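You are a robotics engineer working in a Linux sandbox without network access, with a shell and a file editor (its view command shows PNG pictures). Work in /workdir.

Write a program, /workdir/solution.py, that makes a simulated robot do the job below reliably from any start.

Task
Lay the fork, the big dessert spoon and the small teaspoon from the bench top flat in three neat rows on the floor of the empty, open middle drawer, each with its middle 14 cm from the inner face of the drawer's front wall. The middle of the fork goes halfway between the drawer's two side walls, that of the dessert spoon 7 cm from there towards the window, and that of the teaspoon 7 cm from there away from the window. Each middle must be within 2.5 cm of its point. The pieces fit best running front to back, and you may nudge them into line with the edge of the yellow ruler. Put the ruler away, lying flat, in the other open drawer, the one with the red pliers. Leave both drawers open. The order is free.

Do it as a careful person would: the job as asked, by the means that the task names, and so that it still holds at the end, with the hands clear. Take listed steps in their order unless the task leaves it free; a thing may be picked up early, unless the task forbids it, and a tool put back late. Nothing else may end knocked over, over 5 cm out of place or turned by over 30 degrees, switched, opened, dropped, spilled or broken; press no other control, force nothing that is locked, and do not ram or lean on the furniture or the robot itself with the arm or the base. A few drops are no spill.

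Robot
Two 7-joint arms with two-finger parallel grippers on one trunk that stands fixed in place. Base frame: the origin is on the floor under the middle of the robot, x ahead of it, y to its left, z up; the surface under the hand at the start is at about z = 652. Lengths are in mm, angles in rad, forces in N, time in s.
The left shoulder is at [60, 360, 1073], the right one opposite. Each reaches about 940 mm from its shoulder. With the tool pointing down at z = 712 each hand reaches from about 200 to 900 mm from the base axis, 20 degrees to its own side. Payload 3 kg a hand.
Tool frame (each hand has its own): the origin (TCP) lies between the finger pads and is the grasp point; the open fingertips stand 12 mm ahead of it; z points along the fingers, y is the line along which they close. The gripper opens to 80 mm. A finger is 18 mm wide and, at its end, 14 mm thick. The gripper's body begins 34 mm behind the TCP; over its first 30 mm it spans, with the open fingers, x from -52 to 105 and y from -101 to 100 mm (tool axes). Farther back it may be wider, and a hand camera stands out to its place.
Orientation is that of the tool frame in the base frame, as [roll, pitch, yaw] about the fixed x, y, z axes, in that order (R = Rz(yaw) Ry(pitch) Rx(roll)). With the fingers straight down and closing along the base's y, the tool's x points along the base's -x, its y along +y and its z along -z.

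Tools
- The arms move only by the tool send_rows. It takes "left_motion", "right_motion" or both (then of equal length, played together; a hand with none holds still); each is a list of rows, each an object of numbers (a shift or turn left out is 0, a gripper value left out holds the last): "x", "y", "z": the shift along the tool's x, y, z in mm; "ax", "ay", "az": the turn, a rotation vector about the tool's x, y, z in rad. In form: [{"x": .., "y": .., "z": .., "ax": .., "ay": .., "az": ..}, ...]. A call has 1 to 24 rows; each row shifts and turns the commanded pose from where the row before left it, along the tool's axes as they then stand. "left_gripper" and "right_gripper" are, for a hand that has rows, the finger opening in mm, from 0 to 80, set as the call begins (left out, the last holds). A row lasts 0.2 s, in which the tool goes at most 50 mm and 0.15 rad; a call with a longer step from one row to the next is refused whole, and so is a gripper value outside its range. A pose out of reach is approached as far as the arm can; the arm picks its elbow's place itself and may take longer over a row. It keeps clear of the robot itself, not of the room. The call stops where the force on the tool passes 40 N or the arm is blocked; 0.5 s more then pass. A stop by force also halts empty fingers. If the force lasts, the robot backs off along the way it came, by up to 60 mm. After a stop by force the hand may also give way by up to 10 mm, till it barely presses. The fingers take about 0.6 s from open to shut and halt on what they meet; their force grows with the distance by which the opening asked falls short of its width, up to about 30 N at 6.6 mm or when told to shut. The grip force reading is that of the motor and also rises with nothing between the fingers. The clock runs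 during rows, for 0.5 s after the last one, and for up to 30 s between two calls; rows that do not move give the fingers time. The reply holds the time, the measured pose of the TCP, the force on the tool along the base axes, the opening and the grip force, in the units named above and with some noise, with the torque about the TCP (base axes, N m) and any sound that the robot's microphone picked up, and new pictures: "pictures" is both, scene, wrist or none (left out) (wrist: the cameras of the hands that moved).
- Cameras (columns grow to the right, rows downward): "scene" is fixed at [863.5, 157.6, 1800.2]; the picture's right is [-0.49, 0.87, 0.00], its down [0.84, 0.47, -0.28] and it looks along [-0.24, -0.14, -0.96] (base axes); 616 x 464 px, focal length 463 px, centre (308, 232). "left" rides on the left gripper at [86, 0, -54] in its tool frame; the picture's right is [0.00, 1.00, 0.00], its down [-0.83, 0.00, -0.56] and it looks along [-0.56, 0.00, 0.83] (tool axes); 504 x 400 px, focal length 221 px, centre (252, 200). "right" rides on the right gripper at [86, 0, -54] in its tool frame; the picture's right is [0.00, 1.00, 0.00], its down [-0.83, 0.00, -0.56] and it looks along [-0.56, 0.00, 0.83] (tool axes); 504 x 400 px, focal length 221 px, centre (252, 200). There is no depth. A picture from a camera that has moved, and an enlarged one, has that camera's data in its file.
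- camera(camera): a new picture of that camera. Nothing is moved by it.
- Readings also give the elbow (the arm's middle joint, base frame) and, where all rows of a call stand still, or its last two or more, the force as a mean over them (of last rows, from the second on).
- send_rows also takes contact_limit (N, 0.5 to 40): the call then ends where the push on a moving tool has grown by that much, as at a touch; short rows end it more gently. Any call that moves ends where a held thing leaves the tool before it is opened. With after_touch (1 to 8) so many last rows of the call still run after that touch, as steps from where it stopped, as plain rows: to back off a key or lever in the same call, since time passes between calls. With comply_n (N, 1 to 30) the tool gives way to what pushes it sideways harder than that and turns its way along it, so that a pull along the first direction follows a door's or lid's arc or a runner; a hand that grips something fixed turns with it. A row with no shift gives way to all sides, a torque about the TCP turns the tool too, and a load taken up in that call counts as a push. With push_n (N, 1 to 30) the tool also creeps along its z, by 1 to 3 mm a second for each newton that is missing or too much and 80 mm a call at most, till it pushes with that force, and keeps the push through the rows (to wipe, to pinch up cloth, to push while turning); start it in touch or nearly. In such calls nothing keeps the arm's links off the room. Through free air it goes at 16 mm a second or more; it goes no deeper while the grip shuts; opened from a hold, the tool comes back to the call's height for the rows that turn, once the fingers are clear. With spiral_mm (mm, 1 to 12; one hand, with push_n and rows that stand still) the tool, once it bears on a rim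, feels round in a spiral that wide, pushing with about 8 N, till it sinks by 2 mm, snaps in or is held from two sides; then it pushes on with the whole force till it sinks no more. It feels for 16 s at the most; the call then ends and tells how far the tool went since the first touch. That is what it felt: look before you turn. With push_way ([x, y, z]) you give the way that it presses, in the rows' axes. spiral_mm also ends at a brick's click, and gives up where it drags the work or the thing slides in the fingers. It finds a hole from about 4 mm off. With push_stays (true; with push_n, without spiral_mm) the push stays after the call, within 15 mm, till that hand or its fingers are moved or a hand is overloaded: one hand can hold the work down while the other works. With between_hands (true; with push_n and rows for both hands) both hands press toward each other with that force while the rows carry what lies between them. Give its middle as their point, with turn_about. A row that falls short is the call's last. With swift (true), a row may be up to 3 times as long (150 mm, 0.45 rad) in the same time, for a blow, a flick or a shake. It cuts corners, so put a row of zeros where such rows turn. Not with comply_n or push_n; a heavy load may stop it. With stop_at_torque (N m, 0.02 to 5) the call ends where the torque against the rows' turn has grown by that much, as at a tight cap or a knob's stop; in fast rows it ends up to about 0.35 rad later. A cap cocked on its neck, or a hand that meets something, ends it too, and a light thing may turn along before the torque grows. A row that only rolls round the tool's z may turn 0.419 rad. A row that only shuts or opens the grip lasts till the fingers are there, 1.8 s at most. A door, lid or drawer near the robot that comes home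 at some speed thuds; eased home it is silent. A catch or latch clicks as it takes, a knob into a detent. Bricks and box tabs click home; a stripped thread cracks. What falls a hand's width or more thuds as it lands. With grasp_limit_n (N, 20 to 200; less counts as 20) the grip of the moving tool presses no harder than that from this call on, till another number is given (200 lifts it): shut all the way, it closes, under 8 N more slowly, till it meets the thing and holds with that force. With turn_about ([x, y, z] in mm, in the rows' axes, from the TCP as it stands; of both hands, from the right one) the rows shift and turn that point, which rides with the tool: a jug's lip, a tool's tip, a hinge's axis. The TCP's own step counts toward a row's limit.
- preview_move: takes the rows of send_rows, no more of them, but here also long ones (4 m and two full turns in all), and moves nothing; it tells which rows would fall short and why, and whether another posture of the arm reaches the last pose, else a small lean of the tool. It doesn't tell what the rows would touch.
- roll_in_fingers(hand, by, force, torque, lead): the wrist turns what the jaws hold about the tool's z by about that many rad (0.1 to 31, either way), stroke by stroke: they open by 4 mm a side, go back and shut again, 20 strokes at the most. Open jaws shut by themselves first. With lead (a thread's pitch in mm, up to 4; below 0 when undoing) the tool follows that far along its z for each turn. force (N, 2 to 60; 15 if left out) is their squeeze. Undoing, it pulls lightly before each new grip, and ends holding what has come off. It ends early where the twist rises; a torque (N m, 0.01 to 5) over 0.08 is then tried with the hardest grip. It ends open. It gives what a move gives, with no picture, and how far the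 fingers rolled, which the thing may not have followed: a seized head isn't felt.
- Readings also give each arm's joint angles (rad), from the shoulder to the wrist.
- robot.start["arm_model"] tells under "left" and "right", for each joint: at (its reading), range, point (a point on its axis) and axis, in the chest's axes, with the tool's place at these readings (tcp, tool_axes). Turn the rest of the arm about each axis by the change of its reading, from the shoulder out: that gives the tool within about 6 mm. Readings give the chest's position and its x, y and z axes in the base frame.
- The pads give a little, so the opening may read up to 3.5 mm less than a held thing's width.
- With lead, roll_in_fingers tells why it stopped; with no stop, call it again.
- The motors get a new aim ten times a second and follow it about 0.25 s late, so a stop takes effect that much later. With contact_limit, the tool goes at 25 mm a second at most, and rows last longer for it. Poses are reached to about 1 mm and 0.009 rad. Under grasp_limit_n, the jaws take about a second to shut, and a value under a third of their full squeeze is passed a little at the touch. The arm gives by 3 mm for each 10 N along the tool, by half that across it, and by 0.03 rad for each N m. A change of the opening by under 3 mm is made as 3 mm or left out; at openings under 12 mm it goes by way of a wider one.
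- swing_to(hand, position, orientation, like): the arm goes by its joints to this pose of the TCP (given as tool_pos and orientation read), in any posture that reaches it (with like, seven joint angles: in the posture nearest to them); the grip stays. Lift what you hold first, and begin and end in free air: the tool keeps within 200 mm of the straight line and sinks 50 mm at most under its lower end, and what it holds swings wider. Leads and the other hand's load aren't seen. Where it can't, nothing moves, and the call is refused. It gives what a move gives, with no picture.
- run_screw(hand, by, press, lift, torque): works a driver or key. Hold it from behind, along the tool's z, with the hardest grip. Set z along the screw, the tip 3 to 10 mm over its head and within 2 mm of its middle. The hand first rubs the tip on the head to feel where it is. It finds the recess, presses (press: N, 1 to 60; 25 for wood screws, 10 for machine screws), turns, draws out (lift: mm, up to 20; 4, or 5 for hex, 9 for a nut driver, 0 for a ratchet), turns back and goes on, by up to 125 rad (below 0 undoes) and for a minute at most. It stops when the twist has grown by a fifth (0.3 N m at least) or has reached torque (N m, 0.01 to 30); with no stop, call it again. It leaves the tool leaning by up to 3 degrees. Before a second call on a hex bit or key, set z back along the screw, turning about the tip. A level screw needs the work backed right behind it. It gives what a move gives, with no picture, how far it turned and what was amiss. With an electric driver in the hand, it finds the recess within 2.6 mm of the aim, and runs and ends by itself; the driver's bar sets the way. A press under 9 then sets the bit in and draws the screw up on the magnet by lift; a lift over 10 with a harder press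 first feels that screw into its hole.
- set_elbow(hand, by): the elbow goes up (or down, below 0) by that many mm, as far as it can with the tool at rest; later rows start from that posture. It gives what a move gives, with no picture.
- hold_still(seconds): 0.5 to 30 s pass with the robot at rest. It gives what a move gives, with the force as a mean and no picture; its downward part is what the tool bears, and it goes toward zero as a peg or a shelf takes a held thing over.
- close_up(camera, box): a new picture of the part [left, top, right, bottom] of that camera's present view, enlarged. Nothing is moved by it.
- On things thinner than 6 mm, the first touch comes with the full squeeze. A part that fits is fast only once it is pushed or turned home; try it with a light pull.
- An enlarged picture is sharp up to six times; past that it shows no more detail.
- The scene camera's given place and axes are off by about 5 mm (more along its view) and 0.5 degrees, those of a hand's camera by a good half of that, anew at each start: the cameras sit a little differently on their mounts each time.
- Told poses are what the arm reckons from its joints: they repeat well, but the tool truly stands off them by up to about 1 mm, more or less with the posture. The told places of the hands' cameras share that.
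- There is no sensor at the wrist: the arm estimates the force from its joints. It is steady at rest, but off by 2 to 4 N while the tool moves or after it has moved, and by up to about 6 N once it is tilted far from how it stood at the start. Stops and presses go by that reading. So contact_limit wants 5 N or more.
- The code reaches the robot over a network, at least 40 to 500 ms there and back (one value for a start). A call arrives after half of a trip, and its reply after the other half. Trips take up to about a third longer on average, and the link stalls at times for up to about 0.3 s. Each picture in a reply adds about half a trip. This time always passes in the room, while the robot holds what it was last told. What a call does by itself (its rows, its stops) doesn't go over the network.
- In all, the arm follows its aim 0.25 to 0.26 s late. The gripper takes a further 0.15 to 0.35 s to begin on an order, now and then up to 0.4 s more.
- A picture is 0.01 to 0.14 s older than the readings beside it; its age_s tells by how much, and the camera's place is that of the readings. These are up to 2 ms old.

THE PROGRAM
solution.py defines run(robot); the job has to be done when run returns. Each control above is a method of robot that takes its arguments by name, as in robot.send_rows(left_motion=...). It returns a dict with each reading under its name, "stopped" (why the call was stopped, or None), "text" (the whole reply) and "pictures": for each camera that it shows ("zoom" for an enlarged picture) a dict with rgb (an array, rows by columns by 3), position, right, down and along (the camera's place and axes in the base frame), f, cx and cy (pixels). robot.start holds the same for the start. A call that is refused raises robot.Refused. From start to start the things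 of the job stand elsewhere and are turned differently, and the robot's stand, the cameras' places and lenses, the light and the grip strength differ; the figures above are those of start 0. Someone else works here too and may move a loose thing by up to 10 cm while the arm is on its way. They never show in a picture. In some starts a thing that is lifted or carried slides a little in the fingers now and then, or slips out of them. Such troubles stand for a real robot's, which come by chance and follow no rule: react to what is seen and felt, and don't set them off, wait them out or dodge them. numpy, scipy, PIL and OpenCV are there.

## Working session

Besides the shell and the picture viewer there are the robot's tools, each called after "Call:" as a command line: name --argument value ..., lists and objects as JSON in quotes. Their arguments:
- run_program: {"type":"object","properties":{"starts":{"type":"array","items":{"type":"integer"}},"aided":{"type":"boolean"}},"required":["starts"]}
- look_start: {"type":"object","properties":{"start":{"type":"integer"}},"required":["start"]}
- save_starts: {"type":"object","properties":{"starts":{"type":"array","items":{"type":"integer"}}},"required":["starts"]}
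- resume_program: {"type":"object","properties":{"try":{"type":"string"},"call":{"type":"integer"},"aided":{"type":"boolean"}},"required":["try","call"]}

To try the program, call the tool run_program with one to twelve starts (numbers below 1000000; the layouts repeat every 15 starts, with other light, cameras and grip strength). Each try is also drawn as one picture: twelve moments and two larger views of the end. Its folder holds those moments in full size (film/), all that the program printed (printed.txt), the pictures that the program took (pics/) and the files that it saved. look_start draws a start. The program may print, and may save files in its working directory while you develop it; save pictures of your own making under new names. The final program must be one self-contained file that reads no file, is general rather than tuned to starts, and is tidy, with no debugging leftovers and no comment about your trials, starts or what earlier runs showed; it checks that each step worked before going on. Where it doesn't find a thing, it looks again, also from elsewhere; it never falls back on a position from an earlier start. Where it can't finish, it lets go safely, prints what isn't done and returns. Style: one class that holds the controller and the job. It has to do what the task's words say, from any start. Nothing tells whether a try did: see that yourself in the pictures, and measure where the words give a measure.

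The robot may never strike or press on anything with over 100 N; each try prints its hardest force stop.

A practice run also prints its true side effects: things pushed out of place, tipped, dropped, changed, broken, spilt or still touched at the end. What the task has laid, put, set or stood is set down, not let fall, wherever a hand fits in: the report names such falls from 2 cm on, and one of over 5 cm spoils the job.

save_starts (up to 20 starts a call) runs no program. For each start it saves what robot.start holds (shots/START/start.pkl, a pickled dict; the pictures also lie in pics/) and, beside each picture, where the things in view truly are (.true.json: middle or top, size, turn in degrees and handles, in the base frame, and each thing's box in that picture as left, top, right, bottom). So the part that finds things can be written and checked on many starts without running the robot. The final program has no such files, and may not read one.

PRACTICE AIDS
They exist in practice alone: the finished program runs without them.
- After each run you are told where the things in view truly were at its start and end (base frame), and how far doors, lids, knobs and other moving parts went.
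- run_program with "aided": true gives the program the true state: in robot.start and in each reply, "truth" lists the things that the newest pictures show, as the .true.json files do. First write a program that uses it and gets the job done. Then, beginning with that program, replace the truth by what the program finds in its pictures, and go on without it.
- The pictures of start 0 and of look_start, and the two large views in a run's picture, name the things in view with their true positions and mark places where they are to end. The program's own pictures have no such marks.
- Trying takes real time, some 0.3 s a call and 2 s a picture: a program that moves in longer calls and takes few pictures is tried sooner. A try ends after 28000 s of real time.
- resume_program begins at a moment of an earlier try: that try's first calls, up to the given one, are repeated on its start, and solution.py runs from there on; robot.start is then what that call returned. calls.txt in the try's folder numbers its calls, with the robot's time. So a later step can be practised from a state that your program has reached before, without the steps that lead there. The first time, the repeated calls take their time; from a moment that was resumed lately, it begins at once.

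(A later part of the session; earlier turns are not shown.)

Call:
run_program --starts '[0,1,2,4,5,6,7,9,10,12,13,14]' --aided true

```text
start 0: the program ran to its end; ended at 120 s after 99 calls; force stops 2, the hardest at 40 N; side effects: none; picture: runs/006_start0/film.png
truly, at the start (base frame, mm): fork middle [774.0, 236.0, 811.0], turned -10.0 degrees; silverware drawer inside top [540.0, 250.0, 652.0], turned -90.0 degrees; dessert spoon middle [800.0, 347.0, 809.0], turned 15.0 degrees; teaspoon middle [792.0, 143.0, 807.0], turned -20.0 degrees; ruler middle [806.0, -168.0, 801.0], turned -104.0 degrees; tool drawer inside top [540.0, -215.0, 652.0], turned -90.0 degrees; silverware drawer middle [525.0, 250.0, 674.0], slid to 330.0 (shut 0.0, open 330.0); pliers middle [437.0, -121.0, 660.0], turned -86.0 degrees; tool drawer middle [525.0, -215.0, 674.0], slid to 330.0 (shut 0.0, open 330.0)
truly, at the end (base frame, mm): fork middle [522.0, 248.0, 663.0], turned 0.0 degrees; silverware drawer inside top [540.0, 250.0, 652.0], turned -90.0 degrees; dessert spoon middle [523.0, 318.0, 661.0], turned 0.0 degrees; teaspoon middle [524.0, 178.0, 659.0], turned 0.0 degrees; ruler middle [520.0, -214.0, 653.0], turned -90.0 degrees; tool drawer inside top [540.0, -215.0, 652.0], turned -90.0 degrees; tool drawer middle [525.0, -215.0, 674.0], slid to 330.0 (shut 0.0, open 330.0); pliers middle [437.0, -121.0, 660.0], turned -86.0 degrees; silverware drawer middle [525.0, 250.0, 674.0], slid to 330.0 (shut 0.0, open 330.0); punch lever middle [925.0, -410.0, 1048.0], turned to -0.0 degrees (shut 0.0, open 80.0)
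truly, parts that move: silverware drawer slides from 0 (shut) to 330 (open) mm: 330 at the start, 330 to 330 on the way, 330 at the end; tool drawer slides from 0 (shut) to 330 (open) mm: 330 at the start, 330 to 330 on the way, 330 at the end; punch lever turns from 0 (shut) to 80 (open) degrees: -0 at the start, -0 to -0 on the way, -0 at the end; silver blank length turns from 0 (shut) to 75 (open) degrees: 0 at the start, 0 to 0 on the way, 0 at the end; silver blank length turns from 0 (shut) to 75 (open) degrees: 0 at the start, 0 to 0 on the way, 0 at the end; silver blank length turns from 0 (shut) to 75 (open) degrees: 0 at the start, 0 to 0 on the way, 0 at the end; silver blank length turns from 0 (shut) to 75 (open) degrees: 0 at the start, 0 to 0 on the way, 0 at the end; silver blank length turns from 0 (shut) to 75 (open) degrees: 0 at the start, 0 to 0 on the way, 0 at the end

start 1: the program ran to its end; ended at 116 s after 104 calls; force stops 1, the hardest at 40 N; side effects: none; picture: runs/006_start1/film.png
truly, at the start (base frame, mm): fork middle [783.0, 161.0, 811.0], turned -10.0 degrees; silverware drawer inside top [540.0, 200.0, 652.0], turned -90.0 degrees; dessert spoon middle [800.0, 280.0, 809.0], turned 15.0 degrees; teaspoon middle [790.0, 60.0, 807.0], turned -20.0 degrees; ruler middle [798.0, -165.0, 801.0], turned -130.0 degrees; tool drawer inside top [540.0, -265.0, 652.0], turned -90.0 degrees; tool drawer middle [525.0, -265.0, 674.0], slid to 330.0 (shut 0.0, open 330.0); silverware drawer middle [525.0, 200.0, 674.0], slid to 330.0 (shut 0.0, open 330.0); punch lever middle [925.0, -460.0, 1048.0], turned to -0.0 degrees (shut 0.0, open 80.0); punch pin middle [900.0, -460.0, 873.0], slid to 0.0 (shut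 0.0, open 16.0)
truly, at the end (base frame, mm): fork middle [521.0, 199.0, 663.0], turned 0.0 degrees; silverware drawer inside top [540.0, 200.0, 652.0], turned -90.0 degrees; dessert spoon middle [529.0, 269.0, 661.0], turned 0.0 degrees; teaspoon middle [523.0, 128.0, 659.0], turned -1.0 degrees; ruler middle [521.0, -267.0, 653.0], turned -90.0 degrees; tool drawer inside top [540.0, -265.0, 652.0], turned -90.0 degrees; tool drawer middle [525.0, -265.0, 674.0], slid to 329.9 (shut 0.0, open 330.0); pliers middle [437.0, -172.0, 660.0], turned -86.0 degrees; silverware drawer middle [525.0, 200.0, 674.0], slid to 329.8 (shut 0.0, open 330.0)
truly, parts that move: tool drawer slides from 0 (shut) to 330 (open) mm: 330 at the start, 329.9 to 330 on the way, 329.9 at the end; silverware drawer slides from 0 (shut) to 330 (open) mm: 330 at the start, 329.8 to 330 on the way, 329.8 at the end; punch lever turns from 0 (shut) to 80 (open) degrees: -0 at the start, -0 to -0 on the way, -0 at the end; punch pin slides from 0 (shut) to 16 (open) mm: 0 at the start, 0 to 0 on the way, 0 at the end; silver blank length turns from 0 (shut) to 75 (open) degrees: 0 at the start, 0 to 0 on the way, 0 at the end; silver blank length turns from 0 (shut) to 75 (open) degrees: 0 at the start, 0 to 0 on the way, 0 at the end; silver blank length turns from 0 (shut) to 75 (open) degrees: 0 at the start, 0 to 0 on the way, 0 at the end; silver blank length turns from 0 (shut) to 75 (open) degrees: 0 at the start, 0 to 0 on the way, 0 at the end

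start 2: the program ran to its end; ended at 129 s after 99 calls; force stops 1, the hardest at 40 N; side effects: none; picture: runs/006_start2/film.png
truly, at the start (base frame, mm): fork middle [780.0, 180.0, 811.0], turned -10.0 degrees; silverware drawer inside top [540.0, 200.0, 652.0], turned -90.0 degrees; dessert spoon middle [799.0, 270.0, 809.0], turned 15.0 degrees; teaspoon middle [780.0, 70.0, 807.0], turned -20.0 degrees; ruler middle [756.0, -223.0, 801.0], turned 74.0 degrees; tool drawer inside top [540.0, -265.0, 652.0], turned -90.0 degrees; tool drawer middle [525.0, -265.0, 674.0], slid to 330.0 (shut 0.0, open 330.0); pliers middle [437.0, -172.0, 660.0], turned -86.0 degrees; silverware drawer middle [525.0, 200.0, 674.0], slid to 330.0 (shut 0.0, open 330.0); small letter stamp middle [965.0, 303.0, 803.0], turned -96.0 degrees; small letter stamp middle [970.0, 271.0, 803.0], turned -82.0 degrees
truly, at the end (base frame, mm): fork middle [526.0, 203.0, 663.0], turned 0.0 degrees; silverware drawer inside top [540.0, 200.0, 652.0], turned -90.0 degrees; dessert spoon middle [526.0, 272.0, 661.0], turned -1.0 degrees; teaspoon middle [525.0, 133.0, 659.0], turned -1.0 degrees; ruler middle [520.0, -262.0, 653.0], turned 90.0 degrees; tool drawer inside top [540.0, -265.0, 652.0], turned -90.0 degrees; tool drawer middle [525.0, -265.0, 674.0], slid to 330.0 (shut 0.0, open 330.0); pliers middle [437.0, -172.0, 660.0], turned -86.0 degrees; silverware drawer middle [525.0, 200.0, 674.0], slid to 330.0 (shut 0.0, open 330.0); wall lamp switch middle [520.0, -605.0, 1125.0], turned to 25.0 degrees (shut -25.0, open 25.0)
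truly, parts that move: tool drawer slides from 0 (shut) to 330 (open) mm: 330 at the start, 330 to 330 on the way, 330 at the end; silverware drawer slides from 0 (shut) to 330 (open) mm: 330 at the start, 330 to 330 on the way, 330 at the end; wall lamp switch turns from -25 (shut) to 25 (open) degrees: 25 at the start, 25 to 25 on the way, 25 at the end; silver blank length turns from 0 (shut) to 75 (open) degrees: 0 at the start, 0 to 0 on the way, 0 at the end; silver blank length turns from 0 (shut) to 75 (open) degrees: 0 at the start, 0 to 0 on the way, 0 at the end; silver blank length turns from 0 (shut) to 75 (open) degrees: 0 at the start, 0 to 0 on the way, 0 at the end; silver blank length turns from 0 (shut) to 75 (open) degrees: 0 at the start, 0 to 0 on the way, 0 at the end; punch lever turns from 0 (shut) to 80 (open) degrees: -0 at the start, -0 to -0 on the way, -0 at the end

start 4: the program ran to its end; ended at 114 s after 103 calls; force stops 1, the hardest at 40 N; side effects: none; picture: runs/006_start4/film.png
truly, at the start (base frame, mm): fork middle [786.0, 202.0, 811.0], turned -10.0 degrees; silverware drawer inside top [540.0, 200.0, 652.0], turned -90.0 degrees; dessert spoon middle [780.0, 300.0, 809.0], turned 15.0 degrees; teaspoon middle [730.0, 93.0, 807.0], turned -20.0 degrees; ruler middle [750.0, -127.0, 801.0], turned -145.0 degrees; tool drawer inside top [540.0, -265.0, 652.0], turned -90.0 degrees; tool drawer middle [525.0, -265.0, 674.0], slid to 330.0 (shut 0.0, open 330.0); pliers middle [437.0, -172.0, 660.0], turned -86.0 degrees; silverware drawer middle [525.0, 200.0, 674.0], slid to 330.0 (shut 0.0, open 330.0)
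truly, at the end (base frame, mm): fork middle [525.0, 199.0, 663.0], turned 0.0 degrees; silverware drawer inside top [540.0, 200.0, 652.0], turned -90.0 degrees; dessert spoon middle [525.0, 269.0, 661.0], turned 0.0 degrees; teaspoon middle [524.0, 129.0, 659.0], turned 0.0 degrees; ruler middle [516.0, -265.0, 653.0], turned -90.0 degrees; tool drawer inside top [540.0, -265.0, 652.0], turned -90.0 degrees; tool drawer middle [525.0, -265.0, 674.0], slid to 329.8 (shut 0.0, open 330.0); pliers middle [438.0, -172.0, 660.0], turned -86.0 degrees; silverware drawer middle [525.0, 200.0, 674.0], slid to 329.8 (shut 0.0, open 330.0)
truly, parts that move: tool drawer slides from 0 (shut) to 330 (open) mm: 330 at the start, 329.8 to 330 on the way, 329.8 at the end; silverware drawer slides from 0 (shut) to 330 (open) mm: 330 at the start, 329.8 to 330 on the way, 329.8 at the end; silver blank length turns from 0 (shut) to 75 (open) degrees: 0 at the start, 0 to 0 on the way, 0 at the end; silver blank length turns from 0 (shut) to 75 (open) degrees: 0 at the start, 0 to 0 on the way, 0 at the end; silver blank length turns from 0 (shut) to 75 (open) degrees: 0 at the start, 0 to 0 on the way, 0 at the end; silver blank length turns from 0 (shut) to 75 (open) degrees: 0 at the start, 0 to 0 on the way, 0 at the end; punch lever turns from 0 (shut) to 80 (open) degrees: -0 at the start, -0 to -0 on the way, -0 at the end; punch pin slides from 0 (shut) to 16 (open) mm: 0 at the start, 0 to 0 on the way, 0 at the end

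start 5: the program ran to its end; ended at 115 s after 99 calls; force stops 0; side effects: none; picture: runs/006_start5/film.png
truly, at the start (base frame, mm): fork middle [761.0, 264.0, 811.0], turned -10.0 degrees; silverware drawer inside top [540.0, 250.0, 652.0], turned -90.0 degrees; dessert spoon middle [780.0, 350.0, 809.0], turned 15.0 degrees; teaspoon middle [788.0, 145.0, 807.0], turned -20.0 degrees; ruler middle [737.0, -169.0, 801.0], turned 136.0 degrees; tool drawer inside top [540.0, -215.0, 652.0], turned -90.0 degrees; punch lever middle [925.0, -410.0, 1048.0], turned to -0.0 degrees (shut 0.0, open 80.0); punch pin middle [900.0, -410.0, 873.0], slid to 0.0 (shut 0.0, open 16.0); tool drawer middle [525.0, -215.0, 674.0], slid to 330.0 (shut 0.0, open 330.0); silverware drawer middle [525.0, 250.0, 674.0], slid to 330.0 (shut 0.0, open 330.0); steel dish middle [1039.0, -101.0, 814.0], turned -90.0 degrees; blue masking tape roll middle [1044.0, -92.0, 816.0], turned -90.0 degrees
truly, at the end (base frame, mm): fork middle [525.0, 247.0, 663.0], turned 0.0 degrees; silverware drawer inside top [540.0, 250.0, 652.0], turned -90.0 degrees; dessert spoon middle [524.0, 318.0, 661.0], turned 0.0 degrees; teaspoon middle [526.0, 178.0, 659.0], turned 0.0 degrees; ruler middle [521.0, -219.0, 653.0], turned 90.0 degrees; tool drawer inside top [540.0, -215.0, 652.0], turned -90.0 degrees; tool drawer middle [525.0, -215.0, 674.0], slid to 330.0 (shut 0.0, open 330.0); pliers middle [437.0, -121.0, 660.0], turned -86.0 degrees; silverware drawer middle [525.0, 250.0, 674.0], slid to 329.9 (shut 0.0, open 330.0)
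truly, parts that move: punch lever turns from 0 (shut) to 80 (open) degrees: -0 at the start, -0 to -0 on the way, -0 at the end; punch pin slides from 0 (shut) to 16 (open) mm: 0 at the start, 0 to 0 on the way, 0 at the end; tool drawer slides from 0 (shut) to 330 (open) mm: 330 at the start, 330 to 330 on the way, 330 at the end; silverware drawer slides from 0 (shut) to 330 (open) mm: 330 at the start, 329.9 to 330 on the way, 329.9 at the end; silver blank length turns from 0 (shut) to 75 (open) degrees: 0 at the start, 0 to 0 on the way, 0 at the end; silver blank length turns from 0 (shut) to 75 (open) degrees: 0 at the start, 0 to 0 on the way, 0 at the end; silver blank length turns from 0 (shut) to 75 (open) degrees: 0 at the start, 0 to 0 on the way, 0 at the end; silver blank length turns from 0 (shut) to 75 (open) degrees: 0 at the start, 0 to 0 on the way, 0 at the end

start 6: the program ran to its end; ended at 126 s after 94 calls; force stops 1, the hardest at 40 N; side effects: ruler was dropped, not set down; ruler was let fall 17 cm into its place; picture: runs/006_start6/film.png
truly, at the start (base frame, mm): fork middle [761.0, 176.0, 811.0], turned -10.0 degrees; silverware drawer inside top [540.0, 200.0, 652.0], turned -90.0 degrees; dessert spoon middle [802.0, 282.0, 809.0], turned 15.0 degrees; teaspoon middle [753.0, 95.0, 807.0], turned -20.0 degrees; ruler middle [708.0, -231.0, 801.0], turned -90.0 degrees; tool drawer inside top [540.0, -265.0, 652.0], turned -90.0 degrees; silverware drawer middle [525.0, 200.0, 674.0], slid to 330.0 (shut 0.0, open 330.0); tool drawer middle [525.0, -265.0, 674.0], slid to 330.0 (shut 0.0, open 330.0)
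truly, at the end (base frame, mm): fork middle [526.0, 204.0, 663.0], turned 0.0 degrees; silverware drawer inside top [540.0, 200.0, 652.0], turned -90.0 degrees; dessert spoon middle [526.0, 273.0, 661.0], turned 0.0 degrees; teaspoon middle [524.0, 133.0, 659.0], turned 0.0 degrees; ruler middle [564.0, -268.0, 653.0], turned -90.0 degrees; tool drawer inside top [540.0, -265.0, 652.0], turned -90.0 degrees; tool drawer middle [525.0, -265.0, 674.0], slid to 330.0 (shut 0.0, open 330.0); pliers middle [437.0, -171.0, 660.0], turned -86.0 degrees; silverware drawer middle [525.0, 200.0, 674.0], slid to 329.9 (shut 0.0, open 330.0); punch pin middle [900.0, -460.0, 873.0], slid to 0.0 (shut 0.0, open 16.0); punch lever middle [925.0, -460.0, 1048.0], turned to -0.0 degrees (shut 0.0, open 80.0)
truly, parts that move: silverware drawer slides from 0 (shut) to 330 (open) mm: 330 at the start, 329.9 to 330 on the way, 329.9 at the end; tool drawer slides from 0 (shut) to 330 (open) mm: 330 at the start, 330 to 330 on the way, 330 at the end; punch pin slides from 0 (shut) to 16 (open) mm: 0 at the start, 0 to 0 on the way, 0 at the end; punch lever turns from 0 (shut) to 80 (open) degrees: -0 at the start, -0 to -0 on the way, -0 at the end; silver blank length turns from 0 (shut) to 75 (open) degrees: 0 at the start, 0 to 0 on the way, 0 at the end; silver blank length turns from 0 (shut) to 75 (open) degrees: 0 at the start, 0 to 0 on the way, 0 at the end; silver blank length turns from 0 (shut) to 75 (open) degrees: 0 at the start, 0 to 0 on the way, 0 at the end; silver blank length turns from 0 (shut) to 75 (open) degrees: 0 at the start, 0 to 0 on the way, 0 at the end

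start 7: the program ran to its end; ended at 145 s after 111 calls; force stops 0; side effects: none; picture: runs/006_start7/film.png
truly, at the start (base frame, mm): fork middle [766.0, 174.0, 811.0], turned -10.0 degrees; silverware drawer inside top [540.0, 200.0, 652.0], turned -90.0 degrees; dessert spoon middle [780.0, 300.0, 809.0], turned 15.0 degrees; teaspoon middle [734.0, 68.0, 807.0], turned -20.0 degrees; ruler middle [764.0, -230.0, 801.0], turned -53.0 degrees; tool drawer inside top [540.0, -265.0, 652.0], turned -90.0 degrees; silverware drawer middle [525.0, 200.0, 674.0], slid to 330.0 (shut 0.0, open 330.0); tool drawer middle [525.0, -265.0, 674.0], slid to 330.0 (shut 0.0, open 330.0); pliers middle [437.0, -172.0, 660.0], turned -86.0 degrees; small letter stamp middle [965.0, 303.0, 803.0], turned -96.0 degrees
truly, at the end (base frame, mm): fork middle [525.0, 197.0, 663.0], turned 0.0 degrees; silverware drawer inside top [540.0, 200.0, 652.0], turned -90.0 degrees; dessert spoon middle [526.0, 266.0, 661.0], turned -1.0 degrees; teaspoon middle [527.0, 126.0, 659.0], turned 0.0 degrees; ruler middle [520.0, -267.0, 653.0], turned -90.0 degrees; tool drawer inside top [540.0, -265.0, 652.0], turned -90.0 degrees; tool drawer middle [525.0, -265.0, 674.0], slid to 330.0 (shut 0.0, open 330.0); pliers middle [437.0, -172.0, 660.0], turned -86.0 degrees; silverware drawer middle [525.0, 200.0, 674.0], slid to 330.0 (shut 0.0, open 330.0)
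truly, parts that move: silverware drawer slides from 0 (shut) to 330 (open) mm: 330 at the start, 330 to 330 on the way, 330 at the end; tool drawer slides from 0 (shut) to 330 (open) mm: 330 at the start, 330 to 330 on the way, 330 at the end; silver blank length turns from 0 (shut) to 75 (open) degrees: 0 at the start, 0 to 0 on the way, 0 at the end; silver blank length turns from 0 (shut) to 75 (open) degrees: 0 at the start, 0 to 0 on the way, 0 at the end; silver blank length turns from 0 (shut) to 75 (open) degrees: 0 at the start, 0 to 0 on the way, 0 at the end; silver blank length turns from 0 (shut) to 75 (open) degrees: 0 at the start, 0 to 0 on the way, 0 at the end; punch lever turns from 0 (shut) to 80 (open) degrees: -0 at the start, -0 to -0 on the way, -0 at the end; punch pin slides from 0 (shut) to 16 (open) mm: 0 at the start, 0 to 0 on the way, 0 at the end

start 9: the program ran to its end; ended at 119 s after 99 calls; force stops 1, the hardest at 40 N; side effects: none; picture: runs/006_start9/film.png
truly, at the start (base frame, mm): fork middle [738.0, 140.0, 811.0], turned -10.0 degrees; silverware drawer inside top [490.0, 150.0, 652.0], turned -90.0 degrees; dessert spoon middle [759.0, 263.0, 809.0], turned 15.0 degrees; teaspoon middle [699.0, 26.0, 807.0], turned -20.0 degrees; ruler middle [705.0, -179.0, 801.0], turned -60.0 degrees; tool drawer inside top [490.0, -315.0, 652.0], turned -90.0 degrees; tool drawer middle [475.0, -315.0, 674.0], slid to 330.0 (shut 0.0, open 330.0); pliers middle [387.0, -222.0, 660.0], turned -86.0 degrees; punch lever middle [875.0, -510.0, 1048.0], turned to -0.0 degrees (shut 0.0, open 80.0); steel dish middle [989.0, -201.0, 814.0], turned -90.0 degrees; blue masking tape roll middle [994.0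, -192.0, 816.0], turned -90.0 degrees
truly, at the end (base frame, mm): fork middle [470.0, 147.0, 663.0], turned 0.0 degrees; silverware drawer inside top [490.0, 150.0, 652.0], turned -90.0 degrees; dessert spoon middle [471.0, 216.0, 661.0], turned 0.0 degrees; teaspoon middle [472.0, 76.0, 659.0], turned 0.0 degrees; ruler middle [470.0, -320.0, 653.0], turned -90.0 degrees; tool drawer inside top [490.0, -315.0, 652.0], turned -90.0 degrees; tool drawer middle [475.0, -315.0, 674.0], slid to 330.0 (shut 0.0, open 330.0); pliers middle [387.0, -222.0, 660.0], turned -86.0 degrees; silverware drawer middle [475.0, 150.0, 674.0], slid to 330.0 (shut 0.0, open 330.0); punch lever middle [875.0, -510.0, 1048.0], turned to -0.0 degrees (shut 0.0, open 80.0)
truly, parts that move: tool drawer slides from 0 (shut) to 330 (open) mm: 330 at the start, 330 to 330 on the way, 330 at the end; punch lever turns from 0 (shut) to 80 (open) degrees: -0 at the start, -0 to -0 on the way, -0 at the end; silverware drawer slides from 0 (shut) to 330 (open) mm: 330 at the start, 330 to 330 on the way, 330 at the end; silver blank length turns from 0 (shut) to 75 (open) degrees: 0 at the start, 0 to 0 on the way, 0 at the end; silver blank length turns from 0 (shut) to 75 (open) degrees: 0 at the start, 0 to 0 on the way, 0 at the end; silver blank length turns from 0 (shut) to 75 (open) degrees: 0 at the start, 0 to 0 on the way, 0 at the end; silver blank length turns from 0 (shut) to 75 (open) degrees: 0 at the start, 0 to 0 on the way, 0 at the end; silver blank length turns from 0 (shut) to 75 (open) degrees: 0 at the start, 0 to 0 on the way, 0 at the end

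start 10: the program ran to its end; ended at 113 s after 94 calls; force stops 0; side effects: ruler was dropped, not set down; ruler was let fall 18 cm into its place; picture: runs/006_start10/film.png
truly, at the start (base frame, mm): fork middle [780.0, 130.0, 811.0], turned -10.0 degrees; silverware drawer inside top [540.0, 150.0, 652.0], turned -90.0 degrees; dessert spoon middle [798.0, 246.0, 809.0], turned 15.0 degrees; teaspoon middle [753.0, 7.0, 807.0], turned -20.0 degrees; ruler middle [755.0, -148.0, 801.0], turned 151.0 degrees; tool drawer inside top [540.0, -315.0, 652.0], turned -90.0 degrees; silverware drawer middle [525.0, 150.0, 674.0], slid to 330.0 (shut 0.0, open 330.0); small letter stamp middle [965.0, 253.0, 803.0], turned -96.0 degrees; small letter stamp middle [970.0, 221.0, 803.0], turned -82.0 degrees; finished cuff bracelet middle [952.0, 450.0, 803.0], turned -10.0 degrees
truly, at the end (base frame, mm): fork middle [521.0, 147.0, 663.0], turned 0.0 degrees; silverware drawer inside top [540.0, 150.0, 652.0], turned -90.0 degrees; dessert spoon middle [521.0, 217.0, 661.0], turned 0.0 degrees; teaspoon middle [521.0, 77.0, 659.0], turned 0.0 degrees; ruler middle [607.0, -319.0, 653.0], turned 89.0 degrees; tool drawer inside top [540.0, -315.0, 652.0], turned -90.0 degrees; tool drawer middle [525.0, -315.0, 674.0], slid to 330.0 (shut 0.0, open 330.0); pliers middle [437.0, -222.0, 660.0], turned -86.0 degrees; silverware drawer middle [525.0, 150.0, 674.0], slid to 329.9 (shut 0.0, open 330.0)
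truly, parts that move: silverware drawer slides from 0 (shut) to 330 (open) mm: 330 at the start, 329.9 to 330 on the way, 329.9 at the end; tool drawer slides from 0 (shut) to 330 (open) mm: 330 at the start, 330 to 330 on the way, 330 at the end; punch pin slides from 0 (shut) to 16 (open) mm: 0 at the start, 0 to 0 on the way, 0 at the end; punch lever turns from 0 (shut) to 80 (open) degrees: -0 at the start, -0 to -0 on the way, -0 at the end; silver blank length turns from 0 (shut) to 75 (open) degrees: 0 at the start, 0 to 0 on the way, 0 at the end; silver blank length turns from 0 (shut) to 75 (open) degrees: 0 at the start, 0 to 0 on the way, 0 at the end; silver blank length turns from 0 (shut) to 75 (open) degrees: 0 at the start, 0 to 0 on the way, 0 at the end; silver blank length turns from 0 (shut) to 75 (open) degrees: 0 at the start, 0 to 0 on the way, 0 at the end

start 12: the program ran to its end; ended at 133 s after 99 calls; force stops 1, the hardest at 40 N; side effects: none; picture: runs/006_start12/film.png
truly, at the start (base frame, mm): fork middle [779.0, 212.0, 811.0], turned -10.0 degrees; silverware drawer inside top [540.0, 250.0, 652.0], turned -90.0 degrees; dessert spoon middle [802.0, 338.0, 809.0], turned 15.0 degrees; teaspoon middle [796.0, 125.0, 807.0], turned -20.0 degrees; ruler middle [761.0, -106.0, 801.0], turned 65.0 degrees; tool drawer inside top [540.0, -215.0, 652.0], turned -90.0 degrees; punch lever middle [925.0, -410.0, 1048.0], turned to -0.0 degrees (shut 0.0, open 80.0); tool drawer middle [525.0, -215.0, 674.0], slid to 330.0 (shut 0.0, open 330.0); silverware drawer middle [525.0, 250.0, 674.0], slid to 330.0 (shut 0.0, open 330.0); punch pin middle [900.0, -410.0, 873.0], slid to 0.0 (shut 0.0,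 open 16.0); pliers middle [437.0, -121.0, 660.0], turned -86.0 degrees
truly, at the end (base frame, mm): fork middle [525.0, 247.0, 663.0], turned 0.0 degrees; silverware drawer inside top [540.0, 250.0, 652.0], turned -90.0 degrees; dessert spoon middle [524.0, 317.0, 661.0], turned 0.0 degrees; teaspoon middle [525.0, 176.0, 659.0], turned -1.0 degrees; ruler middle [520.0, -220.0, 653.0], turned 90.0 degrees; tool drawer inside top [542.0, -215.0, 652.0], turned -90.0 degrees; tool drawer middle [527.0, -215.0, 674.0], slid to 328.4 (shut 0.0, open 330.0); pliers middle [439.0, -121.0, 660.0], turned -86.0 degrees; silverware drawer middle [525.0, 250.0, 674.0], slid to 329.8 (shut 0.0, open 330.0)
truly, parts that move: punch lever turns from 0 (shut) to 80 (open) degrees: -0 at the start, -0 to -0 on the way, -0 at the end; tool drawer slides from 0 (shut) to 330 (open) mm: 330 at the start, 328.4 to 330 on the way, 328.4 at the end; silverware drawer slides from 0 (shut) to 330 (open) mm: 330 at the start, 329.8 to 330 on the way, 329.8 at the end; punch pin slides from 0 (shut) to 16 (open) mm: 0 at the start, 0 to 0 on the way, 0 at the end; silver blank length turns from 0 (shut) to 75 (open) degrees: 0 at the start, 0 to 0 on the way, 0 at the end; silver blank length turns from 0 (shut) to 75 (open) degrees: 0 at the start, 0 to 0 on the way, 0 at the end; silver blank length turns from 0 (shut) to 75 (open) degrees: 0 at the start, 0 to 0 on the way, 0 at the end; silver blank length turns from 0 (shut) to 75 (open) degrees: 0 at the start, 0 to 0 on the way, 0 at the end

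start 13: the program ran to its end; ended at 174 s after 126 calls; force stops 0; side effects: ruler was dropped, not set down; ruler was let fall 15 cm into its place; picture: runs/006_start13/film.png
truly, at the start (base frame, mm): fork middle [787.0, 251.0, 811.0], turned -10.0 degrees; silverware drawer inside top [540.0, 250.0, 652.0], turned -90.0 degrees; dessert spoon middle [787.0, 368.0, 809.0], turned 15.0 degrees; teaspoon middle [786.0, 158.0, 807.0], turned -20.0 degrees; ruler middle [812.0, -158.0, 801.0], turned 137.0 degrees; tool drawer inside top [540.0, -215.0, 652.0], turned -90.0 degrees; tool drawer middle [525.0, -215.0, 674.0], slid to 330.0 (shut 0.0, open 330.0); punch lever middle [925.0, -410.0, 1048.0], turned to -0.0 degrees (shut 0.0, open 80.0); punch pin middle [900.0, -410.0, 873.0], slid to 0.0 (shut 0.0, open 16.0); pliers middle [437.0, -121.0, 660.0], turned -86.0 degrees; silverware drawer middle [525.0, 250.0, 674.0], slid to 330.0 (shut 0.0, open 330.0); steel dish middle [1039.0, -101.0, 814.0], turned -90.0 degrees; blue masking tape roll middle [1044.0, -92.0, 816.0], turned -90.0 degrees
truly, at the end (base frame, mm): fork middle [521.0, 250.0, 663.0], turned 0.0 degrees; silverware drawer inside top [540.0, 250.0, 652.0], turned -90.0 degrees; dessert spoon middle [521.0, 321.0, 661.0], turned 1.0 degrees; teaspoon middle [519.0, 180.0, 659.0], turned 0.0 degrees; ruler middle [520.0, -215.0, 653.0], turned 90.0 degrees; tool drawer inside top [542.0, -215.0, 652.0], turned -90.0 degrees; tool drawer middle [527.0, -215.0, 674.0], slid to 328.3 (shut 0.0, open 330.0); pliers middle [439.0, -121.0, 660.0], turned -86.0 degrees; silverware drawer middle [525.0, 250.0, 674.0], slid to 330.0 (shut 0.0, open 330.0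); punch lever middle [925.0, -410.0, 1048.0], turned to -0.0 degrees (shut 0.0, open 80.0)
truly, parts that move: tool drawer slides from 0 (shut) to 330 (open) mm: 330 at the start, 328.3 to 330 on the way, 328.3 at the end; punch lever turns from 0 (shut) to 80 (open) degrees: -0 at the start, -0 to -0 on the way, -0 at the end; punch pin slides from 0 (shut) to 16 (open) mm: 0 at the start, 0 to 0 on the way, 0 at the end; silverware drawer slides from 0 (shut) to 330 (open) mm: 330 at the start, 330 to 330 on the way, 330 at the end; silver blank length turns from 0 (shut) to 75 (open) degrees: 0 at the start, 0 to 0 on the way, 0 at the end; silver blank length turns from 0 (shut) to 75 (open) degrees: 0 at the start, 0 to 0 on the way, 0 at the end; silver blank length turns from 0 (shut) to 75 (open) degrees: 0 at the start, 0 to 0 on the way, 0 at the end; silver blank length turns from 0 (shut) to 75 (open) degrees: 0 at the start, 0 to 0 on the way, 0 at the end

start 14: the program ran to its end; ended at 136 s after 99 calls; force stops 0; side effects: none; picture: runs/006_start14/film.png
truly, at the start (base frame, mm): fork middle [718.0, 143.0, 811.0], turned -10.0 degrees; silverware drawer inside top [490.0, 150.0, 652.0], turned -90.0 degrees; dessert spoon middle [757.0, 245.0, 809.0], turned 15.0 degrees; teaspoon middle [706.0, 10.0, 807.0], turned -20.0 degrees; ruler middle [659.0, -239.0, 801.0], turned 95.0 degrees; tool drawer inside top [490.0, -315.0, 652.0], turned -90.0 degrees; punch lever middle [875.0, -510.0, 1048.0], turned to -0.0 degrees (shut 0.0, open 80.0); punch pin middle [850.0, -510.0, 873.0], slid to 0.0 (shut 0.0, open 16.0); silverware drawer middle [475.0, 150.0, 674.0], slid to 330.0 (shut 0.0, open 330.0);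 tool drawer middle [475.0, -315.0, 674.0], slid to 330.0 (shut 0.0, open 330.0); steel dish middle [989.0, -201.0, 814.0], turned -90.0 degrees; blue masking tape roll middle [994.0, -192.0, 816.0], turned -90.0 degrees
truly, at the end (base frame, mm): fork middle [475.0, 143.0, 663.0], turned 0.0 degrees; silverware drawer inside top [490.0, 150.0, 652.0], turned -90.0 degrees; dessert spoon middle [475.0, 213.0, 661.0], turned 0.0 degrees; teaspoon middle [475.0, 73.0, 659.0], turned 0.0 degrees; ruler middle [473.0, -316.0, 653.0], turned 90.0 degrees; tool drawer inside top [490.0, -315.0, 652.0], turned -90.0 degrees; tool drawer middle [475.0, -315.0, 674.0], slid to 330.0 (shut 0.0, open 330.0); pliers middle [387.0, -221.0, 660.0], turned -86.0 degrees; silverware drawer middle [475.0, 150.0, 674.0], slid to 329.9 (shut 0.0, open 330.0)
truly, parts that move: punch lever turns from 0 (shut) to 80 (open) degrees: -0 at the start, -0 to -0 on the way, -0 at the end; punch pin slides from 0 (shut) to 16 (open) mm: 0 at the start, 0 to 0 on the way, 0 at the end; silverware drawer slides from 0 (shut) to 330 (open) mm: 330 at the start, 329.9 to 330 on the way, 329.9 at the end; tool drawer slides from 0 (shut) to 330 (open) mm: 330 at the start, 330 to 330 on the way, 330 at the end; silver blank length turns from 0 (shut) to 75 (open) degrees: 0 at the start, 0 to 0 on the way, 0 at the end; silver blank length turns from 0 (shut) to 75 (open) degrees: 0 at the start, 0 to 0 on the way, 0 at the end; silver blank length turns from 0 (shut) to 75 (open) degrees: 0 at the start, 0 to 0 on the way, 0 at the end; silver blank length turns from 0 (shut) to 75 (open) degrees: 0 at the start, 0 to 0 on the way, 0 at the end
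```

```bash
cd /workdir; for i in 0 1 2 4 5 6 7 9 10 12 13 14; do echo "--- $i"; grep -E "stop |MISS|MOVED|LOST|Error" runs/006_start$i/log.txt | grep -v "changed by as" | sed 's/stopped in row//' | cut -c1-170; done; echo; sed -n '/===== ruler/,$p' runs/006_start13/log.txt | grep -v " grasp " | cut -c1-130
```

```text
--- 0
30 stop  10 (left hand): the force on the tool passed its limit  [510.  247.8 664.3   0.    0. ] [510.93 248.37 657.52  -0.     0.  ]
112 stop  9 (right hand): the force on the tool passed its limit  [ 520.   -214.2   664.4     1.57    0.  ] [ 520.21 -213.65  657.52    1.57    0.  ]
--- 1
37 MOVED [79. 39.  0.  0.]
80 stop  9 (left hand): the force on the tool passed its limit a [509.2 128.1 664.4  -0.   -0. ] [508.26 129.01 656.     0.     0.  ]
--- 2
121 stop  9 (right hand): the force on the tool passed its limit  [ 519.8  -261.2   664.5     1.57   -0.  ] [ 519.6  -261.42  657.52    1.57    0.  ]
--- 4
78 stop  8 (left hand): the force on the tool passed its limit a [518.4 129.2 664.3  -0.    0. ] [518.7  129.44 651.52   0.     0.  ]
--- 5
--- 6
92 stop  9 (left hand): the force on the tool passed its limit a [518.9 133.  664.5  -0.    0. ] [519.08 133.22 656.52  -0.     0.  ]
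120 stop  8 (right hand): the held thing left the tool; the comma [ 530.5  -268.3   843.8    -1.57   -0.  ] [ 520.19 -268.07  843.52   -1.57    0.  ]
120 LOST ruler
--- 7
115 stop  8 (right hand): the held thing left the tool; the comma [ 544.9  -266.4   846.6    -1.57   -0.  ] [ 518.99 -267.    846.48   -1.57    0.  ]
115 LOST ruler
--- 9
30 stop  9 (left hand): the force on the tool passed its limit a [459.   146.5  664.7    0.01  -0.  ] [459.71 146.34 655.52  -0.     0.  ]
--- 10
108 stop  6 (right hand): the held thing left the tool; the comma [ 583.1  -317.6   842.8    -1.57   -0.  ] [ 517.5  -318.25  842.52   -1.57    0.  ]
108 LOST ruler
--- 12
112 stop  9 (right hand): the force on the tool passed its limit  [ 761.   -106.5   811.6     1.14   -0.  ] [ 761.   -106.    805.      1.13    0.  ]
--- 13
25 stop  3 (left hand): the held thing left the tool; the comman [774.9  253.7  843.5   -0.18  -0.01] [775.4  253.3  844.    -0.18  -0.  ]
141 stop  9 (right hand): the held thing left the tool; the comma [ 528.8  -201.3   840.4    -1.57    0.  ] [ 519.26 -202.6   841.52   -1.57    0.  ]
141 LOST ruler
--- 14

123 ===== ruler ['ruler']
131 stop stopped in row 9 (right hand): the force on the tool changed by as muc [ 803.6  -149.5   812.5    -0.75    0.  ] [ 803.22
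131 touch 0.5 [ 0.38  0.32  0.5  -0.    0.  ]
134 closed 33.0 34.0 21.6
135 held ruler lifted rel [ 12.  -0. -11.] dyaw -180 tilt 0 w 33.0 True
135 lay [ 519.26 -202.6   661.52   -1.57    0.  ]
138 held ruler stage0 rel [ 11.  -0. -11.] dyaw -179 tilt 0 w 33.0 True
141 stop stopped in row 9 (right hand): the held thing left the tool; the comma [ 528.8  -201.3   840.4    -1.57    0.  ] [ 519.26
141 held ruler stage1 rel [  11.   30. -187.] dyaw 176 tilt 0 w 0.0 True
141 LOST ruler
146   see ruler ([559.0, -212.0, 653.0], 86.0, 0)
146 ===== ruler ['ruler']
156 stop stopped in row 8 (right hand): the force on the tool changed by as muc [ 540.3 -209.6  664.4    1.5   -0. ] [ 541.04 -210
156 touch 0.4 [-0.74  1.14  0.4   0.   -0.  ]
158 closed 33.0 34.0 21.9
159 held ruler lifted rel [ -1.   0. -11.] dyaw 0 tilt 0 w 33.0 True
159 lay [ 519.29 -214.6   661.52    1.57    0.  ]
161 held ruler stage0 rel [ -1.  -0. -11.] dyaw 0 tilt 0 w 33.0 True
164 stop stopped in row 9 (right hand): the force on the tool changed by as muc [ 518.8  -214.2   664.4     1.57    0.  ] [ 519.29
165 stop stopped in row 3 (right hand): the force on the tool changed by as muc [ 519.1  -214.2   664.5     1.57    0.  ] [ 519.29
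165 set 2.98 33.0
173   see ruler ([520.0, -215.0, 653.0], 90.0, 0)
173 ===== None []
```

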